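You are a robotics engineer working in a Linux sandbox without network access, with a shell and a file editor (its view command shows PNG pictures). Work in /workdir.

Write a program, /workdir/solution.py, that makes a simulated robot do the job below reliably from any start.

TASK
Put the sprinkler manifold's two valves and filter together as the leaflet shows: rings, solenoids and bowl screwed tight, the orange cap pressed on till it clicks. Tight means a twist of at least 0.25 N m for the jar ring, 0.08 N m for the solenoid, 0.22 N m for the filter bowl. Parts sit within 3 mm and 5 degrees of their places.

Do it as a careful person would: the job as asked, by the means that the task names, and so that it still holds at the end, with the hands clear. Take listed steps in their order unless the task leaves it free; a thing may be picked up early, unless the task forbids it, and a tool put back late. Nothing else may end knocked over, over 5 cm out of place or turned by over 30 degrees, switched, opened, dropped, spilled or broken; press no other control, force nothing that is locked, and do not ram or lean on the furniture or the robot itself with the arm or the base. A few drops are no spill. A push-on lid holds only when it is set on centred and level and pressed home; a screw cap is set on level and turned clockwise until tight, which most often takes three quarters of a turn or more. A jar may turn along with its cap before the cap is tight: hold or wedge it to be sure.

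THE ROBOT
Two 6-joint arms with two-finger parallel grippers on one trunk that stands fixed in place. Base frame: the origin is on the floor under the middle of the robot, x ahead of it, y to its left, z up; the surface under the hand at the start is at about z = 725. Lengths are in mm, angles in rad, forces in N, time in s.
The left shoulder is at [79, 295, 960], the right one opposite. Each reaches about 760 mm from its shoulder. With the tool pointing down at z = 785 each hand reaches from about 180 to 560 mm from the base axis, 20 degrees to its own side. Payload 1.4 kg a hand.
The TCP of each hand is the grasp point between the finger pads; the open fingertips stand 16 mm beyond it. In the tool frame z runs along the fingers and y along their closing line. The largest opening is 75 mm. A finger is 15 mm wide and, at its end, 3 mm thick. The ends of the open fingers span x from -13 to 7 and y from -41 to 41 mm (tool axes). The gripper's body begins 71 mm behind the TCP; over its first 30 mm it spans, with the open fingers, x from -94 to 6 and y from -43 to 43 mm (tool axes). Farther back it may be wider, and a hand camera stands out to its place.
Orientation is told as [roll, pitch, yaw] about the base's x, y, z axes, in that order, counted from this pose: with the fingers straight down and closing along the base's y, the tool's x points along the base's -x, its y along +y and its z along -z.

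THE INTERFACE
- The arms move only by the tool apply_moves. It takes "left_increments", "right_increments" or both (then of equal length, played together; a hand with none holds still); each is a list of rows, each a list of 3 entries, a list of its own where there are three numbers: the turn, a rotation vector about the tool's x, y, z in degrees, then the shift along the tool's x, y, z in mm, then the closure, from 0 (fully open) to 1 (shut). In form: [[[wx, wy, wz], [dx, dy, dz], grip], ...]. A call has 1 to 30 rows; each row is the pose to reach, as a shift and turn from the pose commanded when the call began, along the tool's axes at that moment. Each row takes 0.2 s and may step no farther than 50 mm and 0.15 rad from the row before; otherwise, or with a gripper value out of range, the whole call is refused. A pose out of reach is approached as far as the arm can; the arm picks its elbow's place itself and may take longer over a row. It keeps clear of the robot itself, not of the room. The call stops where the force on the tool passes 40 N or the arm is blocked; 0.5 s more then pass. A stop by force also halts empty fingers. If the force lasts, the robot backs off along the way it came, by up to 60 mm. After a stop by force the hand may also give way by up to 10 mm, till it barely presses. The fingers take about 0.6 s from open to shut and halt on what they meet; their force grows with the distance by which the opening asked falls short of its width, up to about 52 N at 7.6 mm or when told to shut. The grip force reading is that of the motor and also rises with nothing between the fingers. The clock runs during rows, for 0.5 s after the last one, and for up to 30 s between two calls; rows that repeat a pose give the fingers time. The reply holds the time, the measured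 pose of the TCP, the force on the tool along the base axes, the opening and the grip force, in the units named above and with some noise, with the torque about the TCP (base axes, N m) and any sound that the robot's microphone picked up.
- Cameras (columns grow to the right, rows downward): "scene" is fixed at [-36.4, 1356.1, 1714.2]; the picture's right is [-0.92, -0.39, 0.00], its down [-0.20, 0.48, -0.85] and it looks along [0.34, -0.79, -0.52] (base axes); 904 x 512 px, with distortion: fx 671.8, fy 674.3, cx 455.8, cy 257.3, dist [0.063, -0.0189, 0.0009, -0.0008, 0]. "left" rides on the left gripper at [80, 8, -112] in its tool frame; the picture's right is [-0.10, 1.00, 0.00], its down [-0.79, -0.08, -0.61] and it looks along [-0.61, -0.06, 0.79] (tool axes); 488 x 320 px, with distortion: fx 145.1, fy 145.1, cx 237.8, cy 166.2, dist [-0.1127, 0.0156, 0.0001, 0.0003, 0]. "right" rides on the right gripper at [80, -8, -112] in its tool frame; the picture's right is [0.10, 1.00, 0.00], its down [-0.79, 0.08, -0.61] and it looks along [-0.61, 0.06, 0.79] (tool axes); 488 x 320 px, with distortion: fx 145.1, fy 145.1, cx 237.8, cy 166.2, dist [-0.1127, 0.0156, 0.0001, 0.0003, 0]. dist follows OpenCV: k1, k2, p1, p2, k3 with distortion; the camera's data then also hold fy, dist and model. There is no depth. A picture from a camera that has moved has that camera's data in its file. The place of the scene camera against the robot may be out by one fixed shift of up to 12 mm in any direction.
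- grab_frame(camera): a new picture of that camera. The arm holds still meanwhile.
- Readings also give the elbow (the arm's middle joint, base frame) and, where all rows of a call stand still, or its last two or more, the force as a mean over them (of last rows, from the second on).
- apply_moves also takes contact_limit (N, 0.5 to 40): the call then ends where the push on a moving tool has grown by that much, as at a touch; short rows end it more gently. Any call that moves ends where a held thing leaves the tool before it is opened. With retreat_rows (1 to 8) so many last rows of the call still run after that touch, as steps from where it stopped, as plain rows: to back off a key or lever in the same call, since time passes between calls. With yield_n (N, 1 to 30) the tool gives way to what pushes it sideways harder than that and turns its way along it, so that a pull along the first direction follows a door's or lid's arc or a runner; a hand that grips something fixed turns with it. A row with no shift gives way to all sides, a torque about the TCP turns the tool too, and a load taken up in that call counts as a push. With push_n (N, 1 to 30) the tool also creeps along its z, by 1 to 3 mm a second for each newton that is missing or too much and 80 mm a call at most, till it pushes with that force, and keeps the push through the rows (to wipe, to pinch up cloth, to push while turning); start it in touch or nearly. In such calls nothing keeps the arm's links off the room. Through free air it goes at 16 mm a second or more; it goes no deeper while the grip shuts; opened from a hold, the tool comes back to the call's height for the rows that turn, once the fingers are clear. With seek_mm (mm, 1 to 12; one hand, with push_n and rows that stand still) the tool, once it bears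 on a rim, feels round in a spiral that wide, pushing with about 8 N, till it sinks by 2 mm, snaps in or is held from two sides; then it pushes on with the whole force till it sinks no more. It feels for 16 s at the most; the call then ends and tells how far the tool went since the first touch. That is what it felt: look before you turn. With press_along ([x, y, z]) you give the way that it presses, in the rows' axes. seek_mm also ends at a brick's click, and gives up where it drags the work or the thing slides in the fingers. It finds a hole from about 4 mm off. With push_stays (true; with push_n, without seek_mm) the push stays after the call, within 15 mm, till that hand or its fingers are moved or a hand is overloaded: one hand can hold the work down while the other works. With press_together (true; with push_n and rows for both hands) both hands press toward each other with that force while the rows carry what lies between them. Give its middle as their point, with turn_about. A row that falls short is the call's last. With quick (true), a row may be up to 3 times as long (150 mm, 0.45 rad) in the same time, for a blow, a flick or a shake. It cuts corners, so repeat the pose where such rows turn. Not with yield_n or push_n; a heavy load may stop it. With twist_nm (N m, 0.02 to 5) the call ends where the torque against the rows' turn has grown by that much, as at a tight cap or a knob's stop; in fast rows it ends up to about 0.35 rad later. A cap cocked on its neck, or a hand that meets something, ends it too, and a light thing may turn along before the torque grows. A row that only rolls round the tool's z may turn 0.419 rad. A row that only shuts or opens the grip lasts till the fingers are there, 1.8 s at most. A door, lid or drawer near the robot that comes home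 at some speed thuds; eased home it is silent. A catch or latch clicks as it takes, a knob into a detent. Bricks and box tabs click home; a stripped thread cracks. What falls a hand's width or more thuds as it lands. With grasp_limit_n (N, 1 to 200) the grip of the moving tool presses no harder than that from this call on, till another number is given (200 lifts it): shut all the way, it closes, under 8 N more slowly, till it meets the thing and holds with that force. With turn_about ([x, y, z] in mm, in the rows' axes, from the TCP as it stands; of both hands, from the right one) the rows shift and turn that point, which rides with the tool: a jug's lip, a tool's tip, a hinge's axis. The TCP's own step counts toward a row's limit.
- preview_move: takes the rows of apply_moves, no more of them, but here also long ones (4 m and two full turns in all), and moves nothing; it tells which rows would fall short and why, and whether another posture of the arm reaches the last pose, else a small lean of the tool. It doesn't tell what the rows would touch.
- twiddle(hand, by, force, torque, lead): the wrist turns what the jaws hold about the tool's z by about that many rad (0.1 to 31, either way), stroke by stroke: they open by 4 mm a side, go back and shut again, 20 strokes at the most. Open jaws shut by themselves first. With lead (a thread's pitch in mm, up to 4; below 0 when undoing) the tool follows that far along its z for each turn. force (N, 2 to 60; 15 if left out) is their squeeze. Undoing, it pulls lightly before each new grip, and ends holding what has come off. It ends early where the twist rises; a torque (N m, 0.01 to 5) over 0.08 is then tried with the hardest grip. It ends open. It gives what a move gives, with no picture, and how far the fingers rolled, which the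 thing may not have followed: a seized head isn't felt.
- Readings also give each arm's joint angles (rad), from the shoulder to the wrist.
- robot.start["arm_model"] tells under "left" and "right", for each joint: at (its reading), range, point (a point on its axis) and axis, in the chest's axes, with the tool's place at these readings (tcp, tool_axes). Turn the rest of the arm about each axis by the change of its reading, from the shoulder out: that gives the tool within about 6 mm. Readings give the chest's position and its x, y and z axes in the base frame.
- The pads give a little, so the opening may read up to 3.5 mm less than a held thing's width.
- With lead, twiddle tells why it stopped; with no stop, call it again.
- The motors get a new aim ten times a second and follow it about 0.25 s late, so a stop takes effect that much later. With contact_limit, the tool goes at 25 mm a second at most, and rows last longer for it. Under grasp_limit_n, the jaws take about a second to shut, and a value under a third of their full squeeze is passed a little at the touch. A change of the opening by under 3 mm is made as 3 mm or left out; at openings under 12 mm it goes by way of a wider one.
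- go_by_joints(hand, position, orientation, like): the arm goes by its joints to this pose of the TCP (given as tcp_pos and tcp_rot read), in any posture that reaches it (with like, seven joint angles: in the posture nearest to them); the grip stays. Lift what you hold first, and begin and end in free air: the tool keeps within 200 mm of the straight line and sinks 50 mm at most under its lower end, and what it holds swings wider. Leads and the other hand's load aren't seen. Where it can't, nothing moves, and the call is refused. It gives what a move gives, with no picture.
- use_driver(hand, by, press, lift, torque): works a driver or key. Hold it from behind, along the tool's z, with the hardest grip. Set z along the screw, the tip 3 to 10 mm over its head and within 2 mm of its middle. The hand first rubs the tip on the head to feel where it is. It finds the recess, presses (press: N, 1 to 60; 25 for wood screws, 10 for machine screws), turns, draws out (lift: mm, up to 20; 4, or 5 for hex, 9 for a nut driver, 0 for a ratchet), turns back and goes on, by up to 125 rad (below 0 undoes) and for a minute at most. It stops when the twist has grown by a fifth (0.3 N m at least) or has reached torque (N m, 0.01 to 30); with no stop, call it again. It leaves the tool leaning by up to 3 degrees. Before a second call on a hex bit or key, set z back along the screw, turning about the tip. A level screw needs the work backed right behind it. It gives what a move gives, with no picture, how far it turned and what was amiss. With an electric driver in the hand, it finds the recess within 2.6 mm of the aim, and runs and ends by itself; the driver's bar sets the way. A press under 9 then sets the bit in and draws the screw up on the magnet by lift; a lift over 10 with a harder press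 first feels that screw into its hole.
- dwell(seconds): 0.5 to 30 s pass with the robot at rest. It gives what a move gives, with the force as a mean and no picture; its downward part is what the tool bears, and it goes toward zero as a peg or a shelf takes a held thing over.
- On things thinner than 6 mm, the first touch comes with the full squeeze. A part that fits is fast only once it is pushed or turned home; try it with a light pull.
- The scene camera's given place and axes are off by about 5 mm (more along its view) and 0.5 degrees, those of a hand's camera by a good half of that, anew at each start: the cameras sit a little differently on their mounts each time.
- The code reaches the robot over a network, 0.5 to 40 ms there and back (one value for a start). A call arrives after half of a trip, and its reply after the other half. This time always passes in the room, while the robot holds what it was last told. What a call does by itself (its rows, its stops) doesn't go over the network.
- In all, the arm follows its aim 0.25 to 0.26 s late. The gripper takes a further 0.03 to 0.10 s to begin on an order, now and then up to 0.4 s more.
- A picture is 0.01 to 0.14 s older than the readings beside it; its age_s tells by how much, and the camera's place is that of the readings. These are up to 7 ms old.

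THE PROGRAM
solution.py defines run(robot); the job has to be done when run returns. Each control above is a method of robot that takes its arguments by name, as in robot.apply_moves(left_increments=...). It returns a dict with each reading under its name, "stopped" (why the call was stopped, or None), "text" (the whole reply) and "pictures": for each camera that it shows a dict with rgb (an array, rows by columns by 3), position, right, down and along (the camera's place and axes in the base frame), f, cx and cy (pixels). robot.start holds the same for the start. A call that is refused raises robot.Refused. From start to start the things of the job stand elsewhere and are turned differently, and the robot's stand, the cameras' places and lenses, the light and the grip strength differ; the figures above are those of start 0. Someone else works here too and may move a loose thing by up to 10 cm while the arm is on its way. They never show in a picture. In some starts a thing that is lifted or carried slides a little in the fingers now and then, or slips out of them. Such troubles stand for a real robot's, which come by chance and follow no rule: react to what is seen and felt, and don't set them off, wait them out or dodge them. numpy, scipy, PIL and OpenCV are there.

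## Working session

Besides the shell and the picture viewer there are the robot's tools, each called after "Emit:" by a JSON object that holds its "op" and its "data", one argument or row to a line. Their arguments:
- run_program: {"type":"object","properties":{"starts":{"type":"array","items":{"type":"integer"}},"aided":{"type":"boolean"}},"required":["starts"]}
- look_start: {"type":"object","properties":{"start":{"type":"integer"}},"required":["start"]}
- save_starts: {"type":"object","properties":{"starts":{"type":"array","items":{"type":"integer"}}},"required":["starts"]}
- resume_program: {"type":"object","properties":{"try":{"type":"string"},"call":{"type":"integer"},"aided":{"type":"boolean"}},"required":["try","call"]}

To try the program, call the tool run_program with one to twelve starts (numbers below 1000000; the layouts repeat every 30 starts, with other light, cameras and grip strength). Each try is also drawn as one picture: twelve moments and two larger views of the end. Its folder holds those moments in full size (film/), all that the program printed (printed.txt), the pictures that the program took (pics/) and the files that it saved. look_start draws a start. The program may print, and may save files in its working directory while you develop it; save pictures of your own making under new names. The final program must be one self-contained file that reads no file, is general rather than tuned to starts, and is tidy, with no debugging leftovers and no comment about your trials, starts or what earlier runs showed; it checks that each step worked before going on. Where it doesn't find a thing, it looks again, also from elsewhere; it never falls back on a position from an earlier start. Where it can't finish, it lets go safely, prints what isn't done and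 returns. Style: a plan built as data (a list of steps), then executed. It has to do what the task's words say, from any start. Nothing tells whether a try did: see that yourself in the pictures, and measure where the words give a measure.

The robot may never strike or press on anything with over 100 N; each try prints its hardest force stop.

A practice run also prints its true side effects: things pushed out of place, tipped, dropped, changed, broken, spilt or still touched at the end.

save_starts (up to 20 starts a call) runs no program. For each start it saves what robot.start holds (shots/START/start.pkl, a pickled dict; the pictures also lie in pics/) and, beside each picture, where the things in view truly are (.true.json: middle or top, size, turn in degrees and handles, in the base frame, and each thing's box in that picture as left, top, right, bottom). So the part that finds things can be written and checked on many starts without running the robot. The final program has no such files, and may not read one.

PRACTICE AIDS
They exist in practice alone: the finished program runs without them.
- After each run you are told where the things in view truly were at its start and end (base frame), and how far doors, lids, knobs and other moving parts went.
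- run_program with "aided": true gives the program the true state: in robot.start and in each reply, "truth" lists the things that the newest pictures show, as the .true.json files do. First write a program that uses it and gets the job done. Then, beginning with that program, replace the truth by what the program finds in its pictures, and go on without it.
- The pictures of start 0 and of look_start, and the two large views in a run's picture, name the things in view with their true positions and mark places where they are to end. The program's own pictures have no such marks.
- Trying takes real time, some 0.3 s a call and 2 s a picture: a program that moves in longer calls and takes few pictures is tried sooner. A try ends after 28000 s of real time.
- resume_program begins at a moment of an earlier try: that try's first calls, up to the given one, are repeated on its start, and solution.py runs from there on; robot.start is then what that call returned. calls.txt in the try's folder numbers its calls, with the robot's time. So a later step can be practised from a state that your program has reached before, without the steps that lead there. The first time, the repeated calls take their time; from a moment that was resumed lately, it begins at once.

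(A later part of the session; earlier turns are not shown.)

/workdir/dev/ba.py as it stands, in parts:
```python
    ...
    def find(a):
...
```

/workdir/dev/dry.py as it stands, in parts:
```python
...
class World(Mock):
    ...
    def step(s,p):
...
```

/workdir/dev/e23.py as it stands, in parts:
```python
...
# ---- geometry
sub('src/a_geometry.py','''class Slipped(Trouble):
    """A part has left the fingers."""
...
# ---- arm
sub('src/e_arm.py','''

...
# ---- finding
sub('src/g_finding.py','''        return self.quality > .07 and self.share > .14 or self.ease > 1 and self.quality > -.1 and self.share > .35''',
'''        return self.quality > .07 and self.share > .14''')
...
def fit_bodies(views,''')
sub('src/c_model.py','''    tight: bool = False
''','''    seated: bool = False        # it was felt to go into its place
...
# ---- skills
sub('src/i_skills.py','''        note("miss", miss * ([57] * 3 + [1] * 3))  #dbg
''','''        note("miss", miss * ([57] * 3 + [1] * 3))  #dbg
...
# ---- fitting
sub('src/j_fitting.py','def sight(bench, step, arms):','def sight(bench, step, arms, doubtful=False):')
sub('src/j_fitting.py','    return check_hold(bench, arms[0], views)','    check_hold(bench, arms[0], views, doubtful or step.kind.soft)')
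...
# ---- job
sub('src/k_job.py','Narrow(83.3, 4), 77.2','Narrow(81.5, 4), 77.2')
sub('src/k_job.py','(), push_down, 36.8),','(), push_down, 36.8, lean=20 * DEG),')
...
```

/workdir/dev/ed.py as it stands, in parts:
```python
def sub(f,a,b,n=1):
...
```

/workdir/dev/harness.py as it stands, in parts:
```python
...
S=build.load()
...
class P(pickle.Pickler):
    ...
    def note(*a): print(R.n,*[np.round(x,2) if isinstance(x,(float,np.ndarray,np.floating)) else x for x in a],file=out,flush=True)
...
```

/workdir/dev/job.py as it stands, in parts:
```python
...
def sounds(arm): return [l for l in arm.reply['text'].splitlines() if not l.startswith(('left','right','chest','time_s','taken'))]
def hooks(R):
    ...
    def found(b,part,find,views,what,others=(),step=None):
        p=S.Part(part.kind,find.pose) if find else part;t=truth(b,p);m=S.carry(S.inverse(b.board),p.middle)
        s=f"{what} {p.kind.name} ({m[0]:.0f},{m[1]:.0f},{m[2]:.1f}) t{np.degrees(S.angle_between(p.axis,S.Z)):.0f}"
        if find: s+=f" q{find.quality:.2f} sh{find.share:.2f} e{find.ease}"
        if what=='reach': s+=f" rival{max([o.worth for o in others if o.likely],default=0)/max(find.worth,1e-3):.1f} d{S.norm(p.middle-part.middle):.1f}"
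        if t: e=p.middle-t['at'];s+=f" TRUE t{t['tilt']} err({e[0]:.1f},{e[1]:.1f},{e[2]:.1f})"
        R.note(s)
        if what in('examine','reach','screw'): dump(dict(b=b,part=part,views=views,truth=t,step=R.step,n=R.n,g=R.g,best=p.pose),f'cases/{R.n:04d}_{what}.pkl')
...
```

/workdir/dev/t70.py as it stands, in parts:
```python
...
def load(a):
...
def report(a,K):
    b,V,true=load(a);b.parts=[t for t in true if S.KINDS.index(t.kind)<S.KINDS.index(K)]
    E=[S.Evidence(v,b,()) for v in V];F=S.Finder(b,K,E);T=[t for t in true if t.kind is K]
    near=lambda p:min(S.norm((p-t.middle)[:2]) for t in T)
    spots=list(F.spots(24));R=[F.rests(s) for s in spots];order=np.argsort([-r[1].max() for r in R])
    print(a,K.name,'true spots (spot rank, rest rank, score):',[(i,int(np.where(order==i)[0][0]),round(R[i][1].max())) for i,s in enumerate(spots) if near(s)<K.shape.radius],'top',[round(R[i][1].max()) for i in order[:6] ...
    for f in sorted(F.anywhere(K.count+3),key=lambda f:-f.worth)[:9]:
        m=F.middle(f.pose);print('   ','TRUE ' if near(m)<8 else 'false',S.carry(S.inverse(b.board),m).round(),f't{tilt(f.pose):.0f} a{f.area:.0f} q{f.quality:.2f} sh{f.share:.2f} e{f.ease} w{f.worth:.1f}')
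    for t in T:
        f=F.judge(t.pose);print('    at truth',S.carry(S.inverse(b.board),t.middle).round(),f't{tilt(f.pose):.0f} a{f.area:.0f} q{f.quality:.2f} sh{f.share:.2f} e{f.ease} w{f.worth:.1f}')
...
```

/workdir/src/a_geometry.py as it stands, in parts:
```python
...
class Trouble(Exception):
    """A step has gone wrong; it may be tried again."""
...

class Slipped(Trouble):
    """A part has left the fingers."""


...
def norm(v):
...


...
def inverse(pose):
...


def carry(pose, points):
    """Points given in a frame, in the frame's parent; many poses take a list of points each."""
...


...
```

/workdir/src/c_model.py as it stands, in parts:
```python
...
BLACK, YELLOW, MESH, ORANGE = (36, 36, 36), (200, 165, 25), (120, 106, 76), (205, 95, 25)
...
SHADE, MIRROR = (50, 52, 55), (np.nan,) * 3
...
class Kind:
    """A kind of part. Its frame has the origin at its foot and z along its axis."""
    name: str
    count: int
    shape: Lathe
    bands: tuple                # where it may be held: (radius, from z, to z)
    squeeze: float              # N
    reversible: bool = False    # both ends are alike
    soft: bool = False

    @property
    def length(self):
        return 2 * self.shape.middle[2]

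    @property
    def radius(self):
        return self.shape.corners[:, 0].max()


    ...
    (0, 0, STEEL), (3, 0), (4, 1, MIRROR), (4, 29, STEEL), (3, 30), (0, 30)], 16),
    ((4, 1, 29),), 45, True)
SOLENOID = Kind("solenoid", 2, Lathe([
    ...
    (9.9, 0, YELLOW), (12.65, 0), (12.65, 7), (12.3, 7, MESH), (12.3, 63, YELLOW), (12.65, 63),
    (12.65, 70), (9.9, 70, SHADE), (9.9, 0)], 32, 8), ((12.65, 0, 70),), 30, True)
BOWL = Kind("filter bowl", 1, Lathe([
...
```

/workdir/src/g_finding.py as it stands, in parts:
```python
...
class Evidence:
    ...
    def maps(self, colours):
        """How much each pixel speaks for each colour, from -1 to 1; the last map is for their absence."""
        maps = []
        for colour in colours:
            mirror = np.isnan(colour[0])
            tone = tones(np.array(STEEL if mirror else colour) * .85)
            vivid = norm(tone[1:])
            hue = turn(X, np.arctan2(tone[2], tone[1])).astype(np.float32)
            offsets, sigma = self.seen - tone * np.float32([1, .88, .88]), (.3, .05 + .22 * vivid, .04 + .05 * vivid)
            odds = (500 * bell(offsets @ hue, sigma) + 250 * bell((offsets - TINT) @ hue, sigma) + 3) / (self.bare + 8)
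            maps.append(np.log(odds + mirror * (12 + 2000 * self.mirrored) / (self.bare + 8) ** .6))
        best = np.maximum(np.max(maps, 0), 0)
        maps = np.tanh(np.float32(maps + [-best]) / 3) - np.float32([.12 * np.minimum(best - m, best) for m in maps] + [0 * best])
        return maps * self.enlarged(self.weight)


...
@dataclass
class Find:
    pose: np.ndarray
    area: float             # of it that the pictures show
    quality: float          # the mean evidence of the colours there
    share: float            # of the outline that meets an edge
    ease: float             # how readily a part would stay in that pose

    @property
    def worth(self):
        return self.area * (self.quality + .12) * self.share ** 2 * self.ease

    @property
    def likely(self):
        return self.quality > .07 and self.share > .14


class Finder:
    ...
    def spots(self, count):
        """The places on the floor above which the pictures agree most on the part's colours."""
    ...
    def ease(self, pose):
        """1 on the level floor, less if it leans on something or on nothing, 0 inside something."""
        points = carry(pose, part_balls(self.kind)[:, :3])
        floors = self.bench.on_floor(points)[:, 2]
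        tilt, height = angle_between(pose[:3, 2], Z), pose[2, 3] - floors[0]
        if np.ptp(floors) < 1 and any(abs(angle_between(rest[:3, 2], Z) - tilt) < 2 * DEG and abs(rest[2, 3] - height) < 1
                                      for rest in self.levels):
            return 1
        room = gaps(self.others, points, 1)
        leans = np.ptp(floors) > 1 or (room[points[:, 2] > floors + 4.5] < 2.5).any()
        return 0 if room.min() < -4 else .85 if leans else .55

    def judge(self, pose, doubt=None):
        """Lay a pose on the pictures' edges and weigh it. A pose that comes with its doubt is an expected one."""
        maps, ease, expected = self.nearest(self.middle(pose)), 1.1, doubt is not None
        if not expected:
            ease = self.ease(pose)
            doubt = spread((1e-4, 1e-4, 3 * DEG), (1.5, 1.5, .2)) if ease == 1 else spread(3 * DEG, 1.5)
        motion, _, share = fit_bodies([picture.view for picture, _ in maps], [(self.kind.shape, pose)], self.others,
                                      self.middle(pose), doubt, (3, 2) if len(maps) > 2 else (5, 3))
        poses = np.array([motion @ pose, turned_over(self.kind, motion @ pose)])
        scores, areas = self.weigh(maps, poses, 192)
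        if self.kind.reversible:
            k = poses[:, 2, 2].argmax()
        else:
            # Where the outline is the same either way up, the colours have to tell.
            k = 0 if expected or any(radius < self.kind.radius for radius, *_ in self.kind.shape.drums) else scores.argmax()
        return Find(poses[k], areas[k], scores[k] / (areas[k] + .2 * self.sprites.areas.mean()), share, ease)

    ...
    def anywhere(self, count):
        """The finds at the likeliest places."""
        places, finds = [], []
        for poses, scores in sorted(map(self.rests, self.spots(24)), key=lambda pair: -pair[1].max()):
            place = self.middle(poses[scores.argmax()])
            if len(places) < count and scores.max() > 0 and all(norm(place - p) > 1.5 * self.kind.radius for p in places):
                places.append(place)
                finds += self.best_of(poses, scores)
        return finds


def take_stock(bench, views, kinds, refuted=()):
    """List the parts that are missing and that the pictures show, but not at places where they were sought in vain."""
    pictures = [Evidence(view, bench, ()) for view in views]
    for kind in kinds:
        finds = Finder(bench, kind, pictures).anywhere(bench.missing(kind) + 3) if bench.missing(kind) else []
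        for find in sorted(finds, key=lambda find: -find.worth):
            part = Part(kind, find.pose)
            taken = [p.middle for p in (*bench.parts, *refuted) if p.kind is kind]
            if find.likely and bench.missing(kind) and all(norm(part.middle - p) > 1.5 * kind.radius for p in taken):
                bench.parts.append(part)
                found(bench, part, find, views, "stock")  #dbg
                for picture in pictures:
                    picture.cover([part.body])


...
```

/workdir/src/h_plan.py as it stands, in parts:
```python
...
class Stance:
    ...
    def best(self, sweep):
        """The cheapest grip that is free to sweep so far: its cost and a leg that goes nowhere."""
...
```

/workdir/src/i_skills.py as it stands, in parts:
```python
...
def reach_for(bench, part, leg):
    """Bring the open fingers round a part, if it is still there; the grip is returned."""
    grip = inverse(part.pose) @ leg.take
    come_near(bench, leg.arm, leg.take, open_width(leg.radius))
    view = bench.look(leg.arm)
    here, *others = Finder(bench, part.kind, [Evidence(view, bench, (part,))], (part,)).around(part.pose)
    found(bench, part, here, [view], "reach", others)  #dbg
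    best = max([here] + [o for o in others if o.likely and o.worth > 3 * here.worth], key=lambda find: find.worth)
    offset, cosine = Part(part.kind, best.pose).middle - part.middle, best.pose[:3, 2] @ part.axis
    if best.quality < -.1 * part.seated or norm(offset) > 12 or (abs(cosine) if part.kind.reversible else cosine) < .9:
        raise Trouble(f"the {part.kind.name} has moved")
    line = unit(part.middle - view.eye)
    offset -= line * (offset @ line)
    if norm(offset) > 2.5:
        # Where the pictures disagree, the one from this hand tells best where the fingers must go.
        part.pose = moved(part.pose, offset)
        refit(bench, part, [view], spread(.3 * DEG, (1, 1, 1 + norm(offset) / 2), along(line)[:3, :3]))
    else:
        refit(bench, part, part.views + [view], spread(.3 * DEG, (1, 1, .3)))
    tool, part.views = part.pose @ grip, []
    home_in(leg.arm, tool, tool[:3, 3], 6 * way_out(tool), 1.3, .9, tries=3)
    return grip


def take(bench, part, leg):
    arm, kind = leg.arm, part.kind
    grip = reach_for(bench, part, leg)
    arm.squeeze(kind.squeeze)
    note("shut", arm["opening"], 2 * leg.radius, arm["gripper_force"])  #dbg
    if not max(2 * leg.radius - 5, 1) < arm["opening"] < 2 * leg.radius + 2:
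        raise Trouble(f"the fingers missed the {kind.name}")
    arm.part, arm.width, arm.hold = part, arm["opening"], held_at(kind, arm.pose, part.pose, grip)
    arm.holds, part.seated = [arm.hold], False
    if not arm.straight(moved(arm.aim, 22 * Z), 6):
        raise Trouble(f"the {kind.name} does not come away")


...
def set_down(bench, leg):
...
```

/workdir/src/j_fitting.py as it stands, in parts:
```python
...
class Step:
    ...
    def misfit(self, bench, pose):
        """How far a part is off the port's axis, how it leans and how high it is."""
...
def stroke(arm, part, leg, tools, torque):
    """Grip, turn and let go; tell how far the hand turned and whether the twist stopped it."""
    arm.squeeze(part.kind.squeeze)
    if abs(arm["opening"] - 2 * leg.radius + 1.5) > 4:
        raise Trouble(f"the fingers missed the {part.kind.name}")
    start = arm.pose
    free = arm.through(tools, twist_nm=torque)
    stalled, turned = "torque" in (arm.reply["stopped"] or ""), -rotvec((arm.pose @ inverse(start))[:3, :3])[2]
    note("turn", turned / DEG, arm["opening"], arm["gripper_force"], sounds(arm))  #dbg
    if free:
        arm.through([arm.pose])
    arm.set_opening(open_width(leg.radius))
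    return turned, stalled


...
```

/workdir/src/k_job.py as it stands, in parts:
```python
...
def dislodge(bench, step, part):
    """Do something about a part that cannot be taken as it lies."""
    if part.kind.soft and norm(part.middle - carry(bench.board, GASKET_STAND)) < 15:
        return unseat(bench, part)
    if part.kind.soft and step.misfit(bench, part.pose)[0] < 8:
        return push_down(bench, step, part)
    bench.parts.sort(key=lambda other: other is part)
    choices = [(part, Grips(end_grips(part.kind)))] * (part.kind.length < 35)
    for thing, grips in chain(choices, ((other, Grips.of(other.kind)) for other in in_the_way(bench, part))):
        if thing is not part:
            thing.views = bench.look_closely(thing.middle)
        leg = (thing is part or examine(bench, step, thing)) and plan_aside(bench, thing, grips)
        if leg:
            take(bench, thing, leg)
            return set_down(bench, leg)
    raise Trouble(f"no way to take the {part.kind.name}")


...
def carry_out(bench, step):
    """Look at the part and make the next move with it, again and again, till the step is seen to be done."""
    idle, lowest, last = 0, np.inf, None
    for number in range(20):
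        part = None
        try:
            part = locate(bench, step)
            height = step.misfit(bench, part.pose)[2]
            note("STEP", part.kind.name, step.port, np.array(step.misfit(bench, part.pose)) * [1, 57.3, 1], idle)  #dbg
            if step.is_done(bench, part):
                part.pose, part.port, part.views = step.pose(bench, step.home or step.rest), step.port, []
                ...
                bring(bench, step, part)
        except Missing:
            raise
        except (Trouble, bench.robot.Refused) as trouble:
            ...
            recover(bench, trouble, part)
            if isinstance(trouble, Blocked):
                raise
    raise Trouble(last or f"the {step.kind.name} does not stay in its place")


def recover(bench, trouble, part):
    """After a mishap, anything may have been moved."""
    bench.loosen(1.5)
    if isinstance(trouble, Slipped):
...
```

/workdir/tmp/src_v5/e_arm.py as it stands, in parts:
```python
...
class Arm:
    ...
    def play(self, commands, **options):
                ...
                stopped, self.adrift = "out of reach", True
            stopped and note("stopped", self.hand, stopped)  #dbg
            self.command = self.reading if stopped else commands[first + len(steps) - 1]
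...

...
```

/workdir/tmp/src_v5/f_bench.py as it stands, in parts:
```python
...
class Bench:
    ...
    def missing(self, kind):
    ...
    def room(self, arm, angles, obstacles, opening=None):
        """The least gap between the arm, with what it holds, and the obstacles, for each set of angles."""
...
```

View /workdir/tmp/a.jpg

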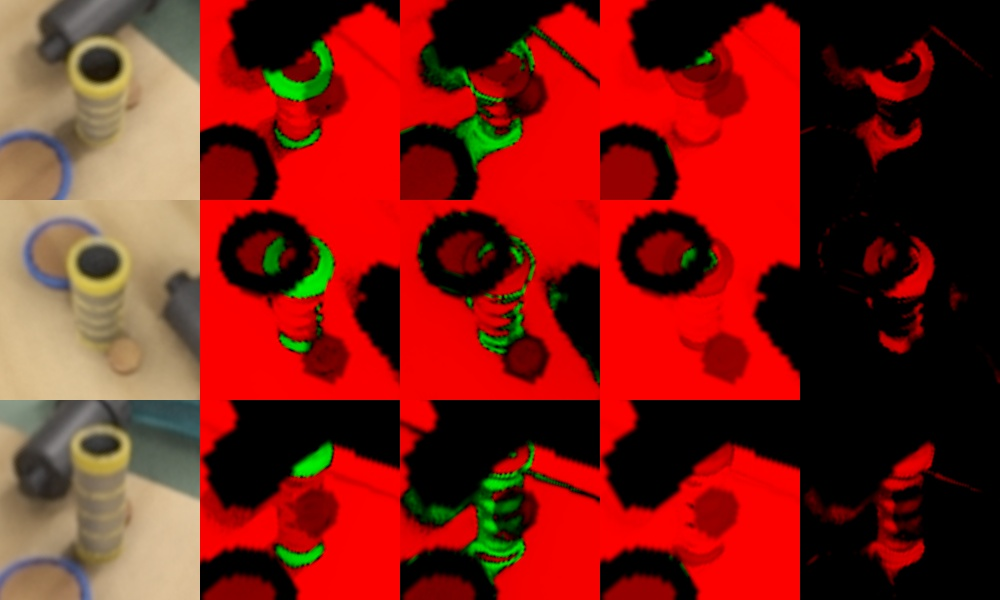

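```bash
cd /workdir/dev; python - <<'E'
from ed import *
sub('src/c_model.py','(12.65, 70), (9.9, 70, SHADE), (9.9, 0)]','(12.65, 70), (9.9, 70, BLACK), (9.9, 0)]')
sub('src/c_model.py','''    soft: bool = False
''','''    soft: bool = False
    outline: float = .14        # the least share of its outline that shows as edges
''')
sub('src/c_model.py','((4, 1, 29),), 45, True)','((4, 1, 29),), 45, True, outline=.45)')
sub('src/g_finding.py','''            maps.append(np.log(odds + mirror''','''            odds = odds + .6 * np.array_equal(colour, MESH)     # it can hardly be told from wood
            maps.append(np.log(odds + mirror''')
sub('src/g_finding.py','''class Find:
    pose: np.ndarray
''','''class Find:
    kind: Kind
    pose: np.ndarray
''')
sub('src/g_finding.py','return self.quality > .07 and self.share > .14','return self.quality > min(.07, .6 - self.share) and self.share > self.kind.outline')
sub('src/g_finding.py','return Find(poses[k],','return Find(self.kind, poses[k],')
sub('src/g_finding.py','return 0 if room.min() < -4 else .85 if leans else .55','return 0 if room.min() < -4 else (.85 if leans else .55) * np.exp(-(min(room.min(), 0) / 3) ** 2)')
sub('src/g_finding.py','self.spots(24)','self.spots(36)')
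sub('src/g_finding.py','anywhere(bench.missing(kind) + 3)','anywhere(bench.missing(kind) + 4)')
sub('src/i_skills.py','if best.quality < -.1 * part.seated or norm(offset)','if best.quality + best.share < 0 or norm(offset)')
sub('src/i_skills.py','raise Trouble(f"the {part.kind.name} has moved")','raise Missed(f"the {part.kind.name} has moved")')
sub('src/i_skills.py','raise Trouble(f"the fingers missed the {kind.name}")','raise Missed(f"the fingers missed the {kind.name}")')
sub('src/k_job.py','''            return set_down(bench, leg)
    raise Trouble(''','''            return set_down(bench, leg)
    raise Missed(''')
sub('src/a_geometry.py','class Slipped(Trouble):','''class Missed(Trouble):
    """A part could not be taken where it was seen."""


class Slipped(Trouble):''')
sub('src/k_job.py','idle, lowest, last = 0, np.inf, None','idle, misses, lowest, last = 0, 0, np.inf, None')
sub('src/k_job.py','''            if isinstance(trouble, Blocked):
                raise
''','''            if isinstance(trouble, Blocked):
                raise
            misses += isinstance(trouble, Missed) and step.misfit(bench, part.pose)[0] > 30
            if misses > 2:
                # It may have been something else that was taken for the part.
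                misses = 0
                bench.parts.remove(part)
''')
sub('dev/job.py','e{find.ease}','e{find.ease:.2f}')
sub('dev/t70.py','e{f.ease}','e{f.ease:.2f}',0)
E
for r in 3 10 4 0 14; do echo == $r; grep -n "TROUBLE\|stopped\|put back" ../runs/023_start$r/trace.txt | cut -c1-170 | head -20; done; python - <<'E'
from t70 import *
for a,K in (('12',S.SCREEN),('16',S.SCREEN),('23_0',S.SCREEN)): report(a,K)
E
```

```text
== 3
74:69 TROUBLE diaphragm Trouble('the diaphragm has moved') reach_for<take<bring
381:359 stopped right stopped in row 20 (right hand): the torque grew by the amount asked; the commanded pose is now the measured one
382:359 turn 85.05 58.1 24.9 ['stopped in row 20 (right hand): the torque grew by the amount asked; the commanded pose is now the measured one']
387:364 stopped right stopped in row 2 (right hand): the torque grew by the amount asked; the commanded pose is now the measured one
388:364 turn 0.63 58.2 24.4 ['stopped in row 2 (right hand): the torque grew by the amount asked; the commanded pose is now the measured one']
393:369 stopped right stopped in row 6 (right hand): the torque grew by the amount asked; the commanded pose is now the measured one
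394:369 turn 15.88 58.4 24.9 ['stopped in row 6 (right hand): the torque grew by the amount asked; the commanded pose is now the measured one']
399:374 stopped right stopped in row 3 (right hand): the torque grew by the amount asked; the commanded pose is now the measured one
400:374 turn 3.19 58.0 24.6 ['stopped in row 3 (right hand): the torque grew by the amount asked; the commanded pose is now the measured one']
507:492 stopped right stopped in row 8 (right hand): the torque grew by the amount asked; the commanded pose is now the measured one
508:492 turn 30.3 58.0 24.9 ['stopped in row 8 (right hand): the torque grew by the amount asked; the commanded pose is now the measured one']
513:497 stopped right stopped in row 3 (right hand): the torque grew by the amount asked; the commanded pose is now the measured one
514:497 turn 5.68 57.5 24.4 ['stopped in row 3 (right hand): the torque grew by the amount asked; the commanded pose is now the measured one']
519:502 stopped right stopped in row 5 (right hand): the torque grew by the amount asked; the commanded pose is now the measured one
520:502 turn 15.19 58.1 24.7 ['stopped in row 5 (right hand): the torque grew by the amount asked; the commanded pose is now the measured one']
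685:670 stopped right stopped in row 8 (right hand): the torque grew by the amount asked; the commanded pose is now the measured one
686:670 turn 29.9 25.2 24.1 ['stopped in row 8 (right hand): the torque grew by the amount asked; the commanded pose is now the measured one']
691:675 stopped right stopped in row 3 (right hand): the torque grew by the amount asked; the commanded pose is now the measured one
692:675 turn 3.88 25.3 24.8 ['stopped in row 3 (right hand): the torque grew by the amount asked; the commanded pose is now the measured one']
697:680 stopped right stopped in row 3 (right hand): the torque grew by the amount asked; the commanded pose is now the measured one
== 10
350:326 stopped left stopped in row 20 (left hand): the torque grew by the amount asked; the commanded pose is now the measured one
351:326 turn 88.34 58.5 23.5 ['stopped in row 20 (left hand): the torque grew by the amount asked; the commanded pose is now the measured one']
356:331 stopped left stopped in row 3 (left hand): the torque grew by the amount asked; the commanded pose is now the measured one
357:331 turn 1.93 58.3 29.1 ['stopped in row 3 (left hand): the torque grew by the amount asked; the commanded pose is now the measured one']
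362:336 stopped left stopped in row 3 (left hand): the torque grew by the amount asked; the commanded pose is now the measured one
363:336 turn 2.62 58.1 29.0 ['stopped in row 3 (left hand): the torque grew by the amount asked; the commanded pose is now the measured one']
459:442 stopped right stopped in row 19 (right hand): the torque grew by the amount asked; the commanded pose is now the measured one
460:442 turn 78.37 58.1 22.8 ['stopped in row 19 (right hand): the torque grew by the amount asked; the commanded pose is now the measured one']
465:447 stopped right stopped in row 4 (right hand): the torque grew by the amount asked; the commanded pose is now the measured one
466:447 turn 13.56 57.8 28.4 ['stopped in row 4 (right hand): the torque grew by the amount asked; the commanded pose is now the measured one']
471:452 stopped right stopped in row 2 (right hand): the torque grew by the amount asked; the commanded pose is now the measured one
472:452 turn 1.87 58.1 23.2 ['stopped in row 2 (right hand): the torque grew by the amount asked; the commanded pose is now the measured one']
660:634 stopped right stopped in row 9 (right hand): the torque grew by the amount asked; the commanded pose is now the measured one
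661:634 turn 54.19 25.5 23.2 ['stopped in row 9 (right hand): the torque grew by the amount asked; the commanded pose is now the measured one']
666:639 stopped right stopped in row 3 (right hand): the torque grew by the amount asked; the commanded pose is now the measured one
667:639 turn 2.25 25.3 23.4 ['stopped in row 3 (right hand): the torque grew by the amount asked; the commanded pose is now the measured one']
672:644 stopped right stopped in row 3 (right hand): the torque grew by the amount asked; the commanded pose is now the measured one
673:644 turn 2.1 25.1 23.0 ['stopped in row 3 (right hand): the torque grew by the amount asked; the commanded pose is now the measured one']
767:745 stopped right stopped in row 3 (right hand): the torque grew by the amount asked; the commanded pose is now the measured one
768:745 turn 10.64 25.5 23.4 ['stopped in row 3 (right hand): the torque grew by the amount asked; the commanded pose is now the measured one']
== 4
236:208 TROUBLE bonnet Trouble('the bonnet has moved') reach_for<take<bring
387:369 stopped right stopped in row 19 (right hand): the torque grew by the amount asked; the commanded pose is now the measured one
388:369 turn 81.98 57.6 26.2 ['stopped in row 19 (right hand): the torque grew by the amount asked; the commanded pose is now the measured one']
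393:374 stopped right stopped in row 3 (right hand): the torque grew by the amount asked; the commanded pose is now the measured one
394:374 turn 1.09 58.2 24.6 ['stopped in row 3 (right hand): the torque grew by the amount asked; the commanded pose is now the measured one']
399:379 stopped right stopped in row 3 (right hand): the torque grew by the amount asked; the commanded pose is now the measured one
400:379 turn 8.98 58.3 24.6 ['stopped in row 3 (right hand): the torque grew by the amount asked; the commanded pose is now the measured one']
490:476 stopped right stopped in row 9 (right hand): the torque grew by the amount asked; the commanded pose is now the measured one
491:476 turn 35.23 58.3 24.3 ['stopped in row 9 (right hand): the torque grew by the amount asked; the commanded pose is now the measured one']
496:481 stopped right stopped in row 3 (right hand): the torque grew by the amount asked; the commanded pose is now the measured one
497:481 turn 6.58 57.5 25.7 ['stopped in row 3 (right hand): the torque grew by the amount asked; the commanded pose is now the measured one']
502:486 stopped right stopped in row 3 (right hand): the torque grew by the amount asked; the commanded pose is now the measured one
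503:486 turn 2.1 57.9 24.4 ['stopped in row 3 (right hand): the torque grew by the amount asked; the commanded pose is now the measured one']
602:562 put back the plunger does not go in
606:570 TROUBLE plunger Blocked('the plunger does not go in') insert<put_in<bring<bring
773:732 stopped right stopped in row 17 (right hand): the torque grew by the amount asked; the commanded pose is now the measured one
774:732 turn 129.09 25.4 26.3 ['stopped in row 17 (right hand): the torque grew by the amount asked; the commanded pose is now the measured one']
779:737 stopped right stopped in row 4 (right hand): the torque grew by the amount asked; the commanded pose is now the measured one
780:737 turn 12.84 25.2 20.5 ['stopped in row 4 (right hand): the torque grew by the amount asked; the commanded pose is now the measured one']
785:742 stopped right stopped in row 2 (right hand): the torque grew by the amount asked; the commanded pose is now the measured one
== 0
385:355 stopped left stopped in row 5 (left hand): the torque grew by the amount asked; the commanded pose is now the measured one
386:355 turn 16.91 57.7 25.3 ['stopped in row 5 (left hand): the torque grew by the amount asked; the commanded pose is now the measured one']
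391:360 stopped left stopped in row 3 (left hand): the torque grew by the amount asked; the commanded pose is now the measured one
392:360 turn 7.2 57.7 25.7 ['stopped in row 3 (left hand): the torque grew by the amount asked; the commanded pose is now the measured one']
397:365 stopped left stopped in row 2 (left hand): the torque grew by the amount asked; the commanded pose is now the measured one
398:365 turn 1.35 58.1 24.3 ['stopped in row 2 (left hand): the torque grew by the amount asked; the commanded pose is now the measured one']
502:481 stopped right stopped in row 19 (right hand): the torque grew by the amount asked; the commanded pose is now the measured one
503:481 turn 79.72 58.4 24.4 ['stopped in row 19 (right hand): the torque grew by the amount asked; the commanded pose is now the measured one']
508:486 stopped right stopped in row 6 (right hand): the torque grew by the amount asked; the commanded pose is now the measured one
509:486 turn 19.21 57.7 27.3 ['stopped in row 6 (right hand): the torque grew by the amount asked; the commanded pose is now the measured one']
514:491 stopped right stopped in row 3 (right hand): the torque grew by the amount asked; the commanded pose is now the measured one
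515:491 turn 2.5 58.4 26.9 ['stopped in row 3 (right hand): the torque grew by the amount asked; the commanded pose is now the measured one']
520:496 stopped right stopped in row 3 (right hand): the torque grew by the amount asked; the commanded pose is now the measured one
521:496 turn 2.21 58.1 26.2 ['stopped in row 3 (right hand): the torque grew by the amount asked; the commanded pose is now the measured one']
701:668 stopped left stopped in row 11 (left hand): the torque grew by the amount asked; the commanded pose is now the measured one
702:668 turn 44.63 25.2 25.9 ['stopped in row 11 (left hand): the torque grew by the amount asked; the commanded pose is now the measured one']
707:673 stopped left stopped in row 3 (left hand): the torque grew by the amount asked; the commanded pose is now the measured one
708:673 turn 8.89 25.2 25.5 ['stopped in row 3 (left hand): the torque grew by the amount asked; the commanded pose is now the measured one']
713:678 stopped left stopped in row 3 (left hand): the torque grew by the amount asked; the commanded pose is now the measured one
714:678 turn 7.69 25.2 24.6 ['stopped in row 3 (left hand): the torque grew by the amount asked; the commanded pose is now the measured one']
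== 14
368:354 stopped right stopped in row 10 (right hand): the torque grew by the amount asked; the commanded pose is now the measured one
369:354 turn 40.45 57.8 28.2 ['stopped in row 10 (right hand): the torque grew by the amount asked; the commanded pose is now the measured one']
374:359 stopped right stopped in row 2 (right hand): the torque grew by the amount asked; the commanded pose is now the measured one
375:359 turn 0.86 57.4 24.4 ['stopped in row 2 (right hand): the torque grew by the amount asked; the commanded pose is now the measured one']
380:364 stopped right stopped in row 2 (right hand): the torque grew by the amount asked; the commanded pose is now the measured one
381:364 turn 1.09 57.4 24.7 ['stopped in row 2 (right hand): the torque grew by the amount asked; the commanded pose is now the measured one']
503:501 stopped right stopped in row 19 (right hand): the torque grew by the amount asked; the commanded pose is now the measured one
504:501 turn 78.74 58.1 29.9 ['stopped in row 19 (right hand): the torque grew by the amount asked; the commanded pose is now the measured one']
509:506 stopped right stopped in row 4 (right hand): the torque grew by the amount asked; the commanded pose is now the measured one
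510:506 turn 13.72 58.1 24.5 ['stopped in row 4 (right hand): the torque grew by the amount asked; the commanded pose is now the measured one']
515:511 stopped right stopped in row 2 (right hand): the torque grew by the amount asked; the commanded pose is now the measured one
516:511 turn 0.99 58.1 25.4 ['stopped in row 2 (right hand): the torque grew by the amount asked; the commanded pose is now the measured one']
719:701 stopped right stopped in row 15 (right hand): the torque grew by the amount asked; the commanded pose is now the measured one
720:701 turn 66.11 25.4 23.9 ['stopped in row 15 (right hand): the torque grew by the amount asked; the commanded pose is now the measured one']
725:706 stopped right stopped in row 2 (right hand): the torque grew by the amount asked; the commanded pose is now the measured one
726:706 turn 2.24 25.4 24.4 ['stopped in row 2 (right hand): the torque grew by the amount asked; the commanded pose is now the measured one']
731:711 stopped right stopped in row 2 (right hand): the torque grew by the amount asked; the commanded pose is now the measured one
732:711 turn 2.0 25.4 24.4 ['stopped in row 2 (right hand): the torque grew by the amount asked; the commanded pose is now the measured one']
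830:817 stopped right stopped in row 15 (right hand): the torque grew by the amount asked; the commanded pose is now the measured one
831:817 turn 63.82 25.1 22.6 ['stopped in row 15 (right hand): the torque grew by the amount asked; the commanded pose is now the measured one']
12 filter screen true spots (spot rank, rest rank, score): [(0, 1, 374), (11, 0, 645), (18, 17, -73)] top [645, 374, 163, 154, 117, 108]
    TRUE  [ -11. -263.   35.] t0 a3227 q0.22 sh0.23 e1.00 w59.6
    TRUE  [ -11. -263.   35.] t0 a3229 q0.22 sh0.23 e0.26 w15.8
    false [ 89. 257.  13.] t90 a784 q0.03 sh0.06 e1.00 w0.4
    false [ 92. 194.  16.] t84 a295 q0.25 sh0.03 e0.32 w0.0
    false [ 99. 191.  34.] t23 a284 q0.21 sh0.03 e0.27 w0.0
    false [ 97. 194.  13.] t90 a223 q0.25 sh0.01 e1.00 w0.0
    at truth [ -11. -263.   35.] t0 a3227 q0.22 sh0.23 e1.00 w60.6
16 filter screen true spots (spot rank, rest rank, score): [(0, 2, 343), (1, 3, 308), (4, 0, 356), (6, 1, 353)] top [356, 353, 343, 308, 97, 87]
    TRUE  [ 190. -288.    1.] t90 a757 q0.33 sh0.15 e1.00 w8.1
    TRUE  [ 186. -288.    1.] t90 a766 q0.29 sh0.13 e1.00 w5.5
    false [ 88. 224.  13.] t90 a668 q0.06 sh0.06 e1.00 w0.4
    false [ 89. 224.  13.] t89 a631 q0.06 sh0.06 e0.46 w0.2
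    at truth [ 189. -287.    1.] t89 a767 q0.32 sh0.15 e1.00 w7.9
23_0 filter screen true spots (spot rank, rest rank, score): [(0, 1, 2097), (1, 0, 2252), (2, 2, 1915)] top [2252, 2097, 1915, 142, 130, 126]
    TRUE  [ -38. -281.   35.] t0 a5069 q0.50 sh0.37 e1.00 w422.7
    TRUE  [ -38. -281.   35.] t1 a5077 q0.49 sh0.36 e1.00 w390.7
    false [ 199. -240.   23.] t0 a107 q0.04 sh0.11 e1.00 w0.2
    false [ 222. -246.   23.] t0 a88 q0.05 sh0.09 e1.00 w0.1
    false [ 226. -245.   21.] t9 a78 q0.05 sh0.09 e0.16 w0.0
    false [ 93. 197.  13.] t90 a130 q0.11 sh0.02 e1.00 w0.0
    false [ 155. -206.   23.] t0 a52 q0.00 sh0.04 e1.00 w0.0
    false [ 258. -227.    1.] t90 a38 q0.04 sh0.03 e1.00 w0.0
    false [ 98. 195.  13.] t90 a77 q0.13 sh0.01 e1.00 w0.0
    at truth [ -38. -281.   35.] t0 a5067 q0.50 sh0.37 e1.00 w422.5
```

```bash
cd /workdir/dev; python - <<'E'
from ed import *
sub('src/c_model.py','((12.65, 0, 70),), 30, True)','((12.65, 0, 70),), 30, True, outline=.1)')
sub('src/e_arm.py','stopped and note("stopped", self.hand, stopped)','stopped and "torque" not in stopped and note("stopped", self.hand, stopped[:90])')
sub('src/j_fitting.py','arm["gripper_force"], sounds(arm))','arm["gripper_force"], "STALL" * stalled, [s for s in sounds(arm) if "torque" not in s])')
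E
for r in 3 10 ; do echo == $r; grep "TROUBLE\|stopped \(left\|right\)\|put back" ../runs/023_start$r/trace.txt | grep -v torque| cut -c1-170 | head -12; done; python tr.py 23_4 515 562 'look|fingers|refit|guide|miss' | cut -c1-130 | head -50
```

```text
== 3
69 TROUBLE diaphragm Trouble('the diaphragm has moved') reach_for<take<bring
699 stopped right stopped in row 1 (right hand): the force on the tool passed its limit at 40 N (the readings are from after the stop); the commanded pose is now the meas
699 TROUBLE solenoid Trouble('the fingers missed the solenoid') take<bring
830 stopped right stopped in row 10 (right hand): the held thing left the tool; the commanded pose is now the measured one
1144 put back the orange cap does not go in
1152 TROUBLE orange cap Blocked('the orange cap does not go in') insert<put_in<bring<bring
1225 put back the orange cap does not go in
1233 TROUBLE orange cap Blocked('the orange cap does not go in') insert<put_in<bring<bring
1307 put back the orange cap does not go in
1315 TROUBLE orange cap Blocked('the orange cap does not go in') insert<put_in<bring<bring
1389 put back the orange cap does not go in
1394 stopped right stopped in row 6 (right hand): the force on the tool passed its limit at 48 N (the readings are from after the stop); the commanded pose is now the mea
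== 10
776 stopped right stopped in row 2 (right hand): the held thing left the tool; the commanded pose is now the measured one
1179 put back the orange cap does not go in
1188 TROUBLE orange cap Blocked('the orange cap does not go in') insert<put_in<bring<bring
1259 put back the orange cap does not go in
1264 stopped right stopped in row 6 (right hand): the force on the tool passed its limit at 44 N (the readings are from after the stop); the commanded pose is now the mea
1267 TROUBLE orange cap Blocked('the orange cap does not go in') insert<put_in<bring<bring
1338 put back the orange cap does not go in
1346 TROUBLE orange cap Blocked('the orange cap does not go in') insert<put_in<bring<bring
1417 put back the orange cap does not go in
1425 TROUBLE orange cap Blocked('the orange cap does not go in') insert<put_in<bring<bring
1497 put back the orange cap does not go in
1505 TROUBLE orange cap Blocked('the orange cap does not go in') insert<put_in<bring<bring
516 hold [5. -1. -1. -1. -1. -0. -0.] [-0. 0.0 0.3 0.1]
516 held err [-2.1 -1.2 -1.8] tilt 1 2
520 entry [-0.4 -0.4 86.4 0.2 -0.1] lag [3.7 1.5 -1.1]
521 enter [1.5 0.1 79.8 -0.2 -0.3] lag [2.3 1.2 -3.5]
522 circled [2.4 -0.2 80.2 -0.7 -0.4] lag [0.9 1.6 -3.7]
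526 hold [6. 3. 3. 3. 4. 3. 3. 4. 3. 2.] [0.0 0.0 0.7 0.1]
526 held err [-1.7 -0.2 -2.3] tilt 0 2
530 entry [-0.7 0.4 85.9 0.0 -0.1] lag [4.2 0.6 -0.6]
531 enter [1.3 0.8 79.4 -0.3 -0.2] lag [2.8 0.5 -2.6]
532 circled [1.5 0.4 79.8 -0.8 -0.3] lag [2.1 0.5 -3.1]
536 hold [5. 2. 1. 3. 3. 3. 3. 2. 3. 3.] [-0.0 -0.0 0.3 0.2]
536 held err [-1.9 -1.2 -2.1] tilt 0 2
540 entry [-0.0 -0.4 85.7 0.1 -0.1] lag [4.0 1.8 -0.7]
541 enter [1.2 1.2 79.7 -0.4 -0.3] lag [3.4 0.4 -3.3]
542 circled [2.8 -0.0 79.9 -0.8 -0.3] lag [1.5 0.9 -3.5]
546 hold [5. 2. 4. 4. 4. 2. 2. 3. 4. 2.] [0.1 0.1 0.4 -0.0]
546 held err [-1.1 -0.8 -2.3] tilt 0 4
549 entry [-1.1 0.7 85.7 0.0 -0.0] lag [4.1 1.2 -1.1]
550 enter [0.7 1. 79.6 -0.3 -0.1] lag [3.2 0.2 -3.7]
551 circled [2.1 0.0 79.7 -0.8 -0.3] lag [1.8 0.7 -3.7]
555 hold [6. 1. 1. 3. 4. 2. 2. 2. 2. 2.] [0.0 0.0 0.5 0.0]
555 held err [-1.2 -0.3 -2.6] tilt 0 4
559 entry [0.4 -0.9 86.5 0.0 0.2] lag [4.4 0.9 -0.8]
560 enter [1.3 0.1 79.5 -0.2 0.1] lag [3.7 0.9 -2.7]
561 circled [2.6 -0.4 79.7 -0.8 0.1] lag [2.0 1.4 -3.0]
562 put back the plunger does not go in
```

```bash
cd /workdir/dev; cat dry.py | head -30; (timeout 570 python dry.py 28 > ../tmp/o1.txt 2>&1 & timeout 570 python dry.py 16 > ../tmp/o2.txt 2>&1; wait); tail -n 12 ../tmp/o1.txt ../tmp/o2.txt | cut -c1-200
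```

```text
"""the whole job on a kinematic mock with simple parts"""
from mock import *
import job
os.makedirs('/workdir/tmp/dry',exist_ok=True);os.chdir('/workdir/tmp/dry')
i=int(sys.argv[1]);rng=np.random.default_rng(1);SLIP=float(sys.argv[2]) if len(sys.argv)>2 else 0
class World(Mock):
    def __init__(s,i):
        super().__init__(i);s.parts=[S.Part(KIND[t['name']],true_pose(t)[0]) for t in truth_of(i) if t['name'] in KIND];s.held={};s.extra=lambda:[p.body for p in s.parts];s.st.update(stopped=None,text='');s.port={}
    def step(s,p):
        for st in S.PLAN:
            if st.kind is p.kind and S.norm((p.middle-S.carry(s.B,(*S.PORTS[st.port],0)))[:2])<8: return st
    def settle(s,p):
        st=s.step(p);z=p.middle[2]-p.kind.shape.middle[2]-737
        if st: p.pose=s.B@S.shift(*S.PORTS[st.port],np.clip(z,st.home or st.rest,st.rest))
        elif p.kind.soft and S.norm((p.middle-S.carry(s.B,S.GASKET_STAND))[:2])<30: p.pose=s.B@S.shift(-60,-200,0)
        else:
            L=S.carry(S.inverse(s.B),p.middle);f=737 if (abs(L[:2])<S.BOARD_HALF).all() else 725
            p.pose=S.lowered(p.kind,S.frame(S.EYE,p.pose[:3,3]) if p.axis[2]>.9 else p.pose,f)
    def apply_moves(s,**k):
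        h='left' if 'left_increments' in k else 'right';before=s.cmd[h];super().apply_moves(**k);s.st.update(stopped=None,text='');T=s.cmd[h];w=s.st[h+'_opening']
        if h not in s.held and 'grasp_limit_n' in k:
            p=min(s.parts,key=lambda p:p.kind.shape.distance(S.carry(S.inverse(p.pose),S.carry(T,10*S.Z)[None]))[0]*0+(p is not s.want(p))*1e3+S.norm(p.middle-T[:3,3]))
            if S.norm(p.middle-T[:3,3])<50: s.held[h]=(p,S.inverse(T)@p.pose,s.w,s.step(p))
        if h in s.held:
            p,H,width,st=s.held[h];slip=rng.random()<SLIP and S.norm(T[:3,3]-before[:3,3])>80
            if w>width+1 or slip:
                s.settle(p);del s.held[h]
                if slip: s.st['stopped']='the held thing left the tool'
            else:
                s.st[h+'_opening']=width
==> ../tmp/o1.txt <==
Given up: the plunger is not to be found. Not done: plunger (right valve); solenoid (middle valve); solenoid (right valve); gasket (filter); filter screen (filter); filter bowl (filter); orange cap (f

==> ../tmp/o2.txt <==
```

```bash
cd /workdir/dev; ls -la ../tmp/dry | head; sed -n 30,60p dry.py; grep -h "plunger\|TROUBLE\|plan spring" ../tmp/dry/trace.txt | cut -c1-160 | tail -30
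```

```text
total 512
drwxr-xr-x 3 agent agent   4096 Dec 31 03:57 .
drwxr-xr-x 9 agent agent   4096 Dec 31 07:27 ..
drwxr-xr-x 2 agent agent  12288 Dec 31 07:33 cases
-rw-r--r-- 1 agent agent 452670 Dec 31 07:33 end.pkl
-rw-r--r-- 1 agent agent  44513 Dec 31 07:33 trace.txt
                s.st[h+'_opening']=width
                if st and st.torque and S.norm(T[:3,3]-before[:3,3])<60 and 'twist_nm' in k:
                    z=p.pose[2,3]-737
                    if z<=st.home+.01: s.cmd[h]=before;s.st['stopped']='the torque grew'
                    p.pose=s.B@S.shift(*S.PORTS[st.port],max(z-2.5,st.home))
                elif not(st and st.torque): p.pose=T@H
        else:
            for p in s.parts:
                st=s.step(p)
                if st and st.fasten and not st.torque and abs(T[2,3]-737-st.rest-12)<18 and S.norm((T[:3,3]-p.middle)[:2])<25 and len(k[h+'_increments'])<4: p.pose=s.B@S.shift(*S.PORTS[st.port],st.home)
        return s.rep(h)
    def want(s,p): return p if p.kind is S.PLAN[s.R.step].kind else None
    def grab_frame(s,camera):
        r=super().grab_frame(camera);r['truth']=[dict(name=p.kind.name,centre=p.middle.round().tolist(),tilt=0) for p in s.parts];return r
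M=World(i)
ow=S.open_width
def ow2(r):
    if sys._getframe(1).f_code.co_name in('reach_for','screw'): M.w=2*r
    return ow(r)
S.open_width=ow2
oh=job.hooks
def hk(R): M.R=R;oh(R)
job.hooks=hk
job.whole(M)
32 stock plunger (-176,-62,2.9) t0 q0.70 sh0.85 e1.00 TRUE t0 err(0.1,-0.0,-0.1)
32 stock plunger (-199,-89,3.0) t0 q0.70 sh0.85 e1.00 TRUE t0 err(0.0,-0.0,0.0)
95 plan spring [('right', 35, 8.1, [-0.0, 0.0, 1.0, 588.1, -100.0, 792.0])]
124 plan spring [('rig123 plan spring [('left', 50, 7.5, [-0.0, 0.0, 1.0, 580.0, -121.9, 792.0])]
367 BEGIN 8 plunger middle valve t 0
372 examine plunger (-195,68,3.0) t0 q0.79 sh0.84 e1.00 TRUE t0 err(-0.1,-0.0,0.0)
372 STEP plunger middle valve [244.82   0.   -11.97] 0
372 plan plunger [('right', 55, 25.9, [-0.0, 0.0, 1.0, 580.0, -36.1, 814.2])]
376 reach plunger (-195,69,3.0) t0 q0.76 sh0.82 e1.00 rival1.0 d0.9 TRUE t0 err(0.2,0.8,0.0)
376 refit plunger 3 [-0.05 -0.08  0.   -0.01  0.03  0.09] 0.83
395 examine plunger (40,0,92.1) t1 q0.32 sh0.57 e1.10 TRUE t0 err(-0.0,0.1,0.1)
395 STEP plunger middle valve [ 0.06  0.59 77.1 ] 0
395 BEGIN 9 plunger right valve t 0
400 examine plunger (98,-106,15.0) t0 q0.05 sh0.53 e1.00 TRUE t0 err(58.2,-106.2,-77.0)
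403 look left share 0.76 fits 1 step [ 0.04  0.01  0.05 -0.07  0.11  0.03] man [399 plan plunger [('right', 35, 24.7, [-0.0, -0.0, 1.0, 588.1, -186.0, 814.2])]
402 reach plunger (-199,-89,2.9) t0 q0.72 sh0.86 e1.00 rival1.0 d0.1 TRUE t0 err(0.1,-0.1,-0.1)
402 refit plunger 3 [ 0.03 -0.05 -0.   411 look left share 0.75 fits 1 step [ 0.01 -0.    0.02 -0.04 -0.07  0.15] man [-0.06  0408 look ri413 look left share 0.
460 stock plunger (53,-23,42.4) t17 q0.01 sh0.62 e0.61 TRUE t0 err(13.3,-23.3,-49.6)
464 examine plunger (46,-36,64.7) t34 q0.10 sh0.24 e0.55 TRUE t0 err(5.6,-35.8,-27.3)
494 stock plunger (68,-69,39.2) t18 q0.11 sh0.48 e0.80 TRUE t0 err(28.5,-68.6,-52.8)
498 examine plunger (70,-58,39.6) t36 q0.07 sh0.36 e0.55 TRUE t0 err(29.8,-57.6,-52.4)
```

```bash
cd /workdir/dev; sed -i "s#os.makedirs('/workdir/tmp/dry',exist_ok=True);os.chdir('/workdir/tmp/dry')#D='/workdir/tmp/dry'+sys.argv[1];os.makedirs(D,exist_ok=True);os.chdir(D)#" dry.py; python - <<'E'
from t70 import *
b,V,true=load('28');print([(t.kind.name,S.carry(S.inverse(b.board),t.middle).round()) for t in true if t.kind in(S.PLUNGER,S.SPRING,S.SOLENOID)])
report('28',S.PLUNGER)
E
grep -a "stock\|spring" ../tmp/dry/trace.txt | cut -c1-130 | head -40
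```

```text
[('spring', array([-146.,  -63.,   -5.])), ('spring', array([ -72., -171.,    9.])), ('plunger', array([-194.,   67.,    2.])), ('solenoid', array([ -21., -150.,   13.])), ('solenoid', array([ -96., -217.,   13.]))]
28 plunger true spots (spot rank, rest rank, score): [(0, 1, 225)] top [262, 225, 77, 76, 76, 71]
    TRUE  [-194.   67.    3.] t0 a429 q0.55 sh0.74 e1.00 w158.6
    false [-136.    1.   15.] t0 a512 q0.52 sh0.68 e1.00 w153.1
    false [-135.    1.   14.] t4 a485 q0.53 sh0.73 e0.55 w92.9
    TRUE  [-194.   67.    1.] t1 a425 q0.55 sh0.77 e0.54 w92.2
    TRUE  [-194.   67.    1.] t1 a425 q0.55 sh0.77 e0.54 w91.4
    false [ 101. -258.   16.] t29 a367 q0.29 sh0.34 e0.47 w8.3
    false [ 35. 144.  15.] t0 a408 q0.13 sh0.19 e1.00 w3.6
    false [ 102. -259.   14.] t37 a361 q-1.12 sh0.31 e0.31 w-10.8
    at truth [-194.   67.    2.] t0 a427 q0.55 sh0.76 e1.00 w164.7
32 fingers right [0.14 0.5  0.09 1.01 0.01 5.9 32 stoc32 stock jar ring (88,196,8.7) t0 q0.76 sh0.78 e1.00 TRUE t0 err(0.0,0.1,-0.
32 stock jar ring (88,282,8.7) t0 q0.72 sh0.78 e1.00 TRUE t0 err(0.1,0.0,32 sto32 stock diaphragm (-87,265,13.1) t0 q0.70 sh0.71 e
32 stock diaphragm (-190,238,1.1) t0 q0.70 sh0.74 e1.00 TRUE t0 err(-0.1,-0.2,0.32 32 stock orange cap (-77,-174,7.3) t0 q0.83 sh0
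32 stock bonnet (-10,204,23.0) t0 q0.77 sh0.76 e1.00 TRUE t0 err(-0.0,0.1,-0.0)
32 stock bonnet (-10,280,23.1) t0 q0.79 sh0.78 e1.00 TRUE t0 err(-0.0,0.0,0.1)
32 stock filter bowl (88,-240,45.3) t0 q0.73 sh0.67 e1.00 TRUE t0 err(-0.0,0.1,0.3)
32 stock solenoid (-166,9,0.7) t90 q0.64 sh0.81 e1.00 TRUE t0 err(0.1,0.3,-0.3)
32 stock solenoid (-181,-270,0.7) t90 q0.57 sh0.72 e1.00 TRUE t0 err(0.4,0.4,-0.3)
32 stock filter screen (189,-287,0.6) t90 q0.62 sh0.61 e1.00 TRUE t0 err(-0.1,-0.1,-0.4)
32 stock spring (-129,79,9.0) t0 q0.73 sh0.77 e1.00 TRUE t0 err(0.0,0.0,0.0)
32 stock spring (-189,-26,-2.4) t1 q0.71 sh0.74 e1.00 TRUE t0 err(-0.0,-0.2,0.6)
32 stock plunger (-176,-62,2.9) t0 q0.70 sh0.85 e1.00 TRUE t0 err(0.1,-0.0,-0.1)
32 stock plunger (-199,-89,3.0) t0 q0.70 sh0.85 e1.00 TRUE t0 err(0.0,-0.0,0.0)
90 BEGIN 2 spring middle valve t 0
95 examine spring (-129,79,9.1) t0 q0.82 sh0.82 e1.00 TRUE t0 err(-0.0,-0.1,0.1)
95 STEP spring middle valve [186.62   0.     0.05] 0
95 plan spring [('right', 35, 8.1, [-0.0, 0.0, 1.0, 588.1, -100.0, 792.0])]
99 reach spring (-129,79,9.1) t0 q0.76 sh0.79 e1.00 rival1.0 d0.1 TRUE t0 err(-0.0,0.0,0.1)
99 refit spring 3 [-0.03  0.03  0.   -0.02  0.01  0.03] 0.81
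119 examine spring (40,0,64.6) t1 q0.44 sh0.69 e1.10 TRUE t0 err(0.2,0.0,0.6)
119 STEP spring middle valve [ 0.28  1.38 55.56] 0
119 BEGIN 3 spring right valve t 0
124 examine spring (-189,-26,-2.9) t0 q0.82 sh0.82 e1.00 TRUE t0 err(-0.0,0.2,0.1)
124 STEP spring right valve [236.71   0.   -11.94] 0
124 plan spring [('rig123 plan spring [('left', 50, 7.5, [-0.0, 0.0, 1.0, 580.0, -121.9, 792.0])]
128 reach spring (-148,-64,-4.9) t86 q0.74 sh0.85 e0.71 rival0.9 d0.3 TRUE t0 err(-0.0,-0.0,0.1)
128 refit spring 3 [ 0.   -0.04 -0.03  0.15  0.04 -0.12] 0.81
148 examine spring (40,-86,64.7) t0 q0.47 sh0.72 e1.10 TRUE t0 err(-0.1,0.1,0.7)
148 STEP spring right valve [ 0.24  0.07 55.68] 0
430 stock orange cap (-162,-112,-4.6) t0 q0.83 sh0.83 e1.00 TRUE t0 err(-0.0,0.2,0.4)
430 stock gasket (-8,-212,9.8) t1 q0.49 sh0.72 e0.85 TRUE t0 err(0.0,-0.0,-0.2)
430 stock filter bowl (124,-293,18.8) t89 q0.58 sh0.73 e0.85 TRUE t0 err(-0.0,-0.0,-0.2)
430 stock solenoid (-97,-223,13.1) t88 q0.67 sh0.79 e1.00 TRUE t0 err(-0.3,0.1,0.1)
430 stock solenoid (-25,-154,12.7) t90 q0.67 sh0.74 e1.00 TRUE t0 err(0.1,0.3,-0.3)
430 stock filter screen (38,-308,35.1) t0 q0.72 sh0.69 e1.00 TRUE t0 err(0.0,-0.0,0.1)
460 stock orange cap (-162,-112,-4.6) t0 q0.81 sh0.83 e1.00 TRUE t0 err(-0.1,0.1,0.4)
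460 stock gasket (-8,-212,9.8) t1 q0.46 sh0.67 e0.85 TRUE t0 err(0.0,-0.0,-0.2)
460 stock filter bowl (124,-293,18.5) t91 q0.68 sh0.69 e0.85 TRUE t0 err(0.4,-0.3,-0.5)
460 stock solenoid (-25,-154,12.9) t90 q0.67 sh0.76 e1.00 TRUE t0 err(0.0,0.2,-0.1)
460 stock solenoid (-97,-223,12.9) t90 q0.64 sh0.76 e1.00 TRUE t0 err(-0.5,-0.1,-0.1)
```

```bash
cd /workdir; cp -r src tmp/src_v6; cat solution.py
```

```text
import sys; sys.path.insert(0,'/workdir/dev')
import job
def run(robot): job.whole(robot)
```

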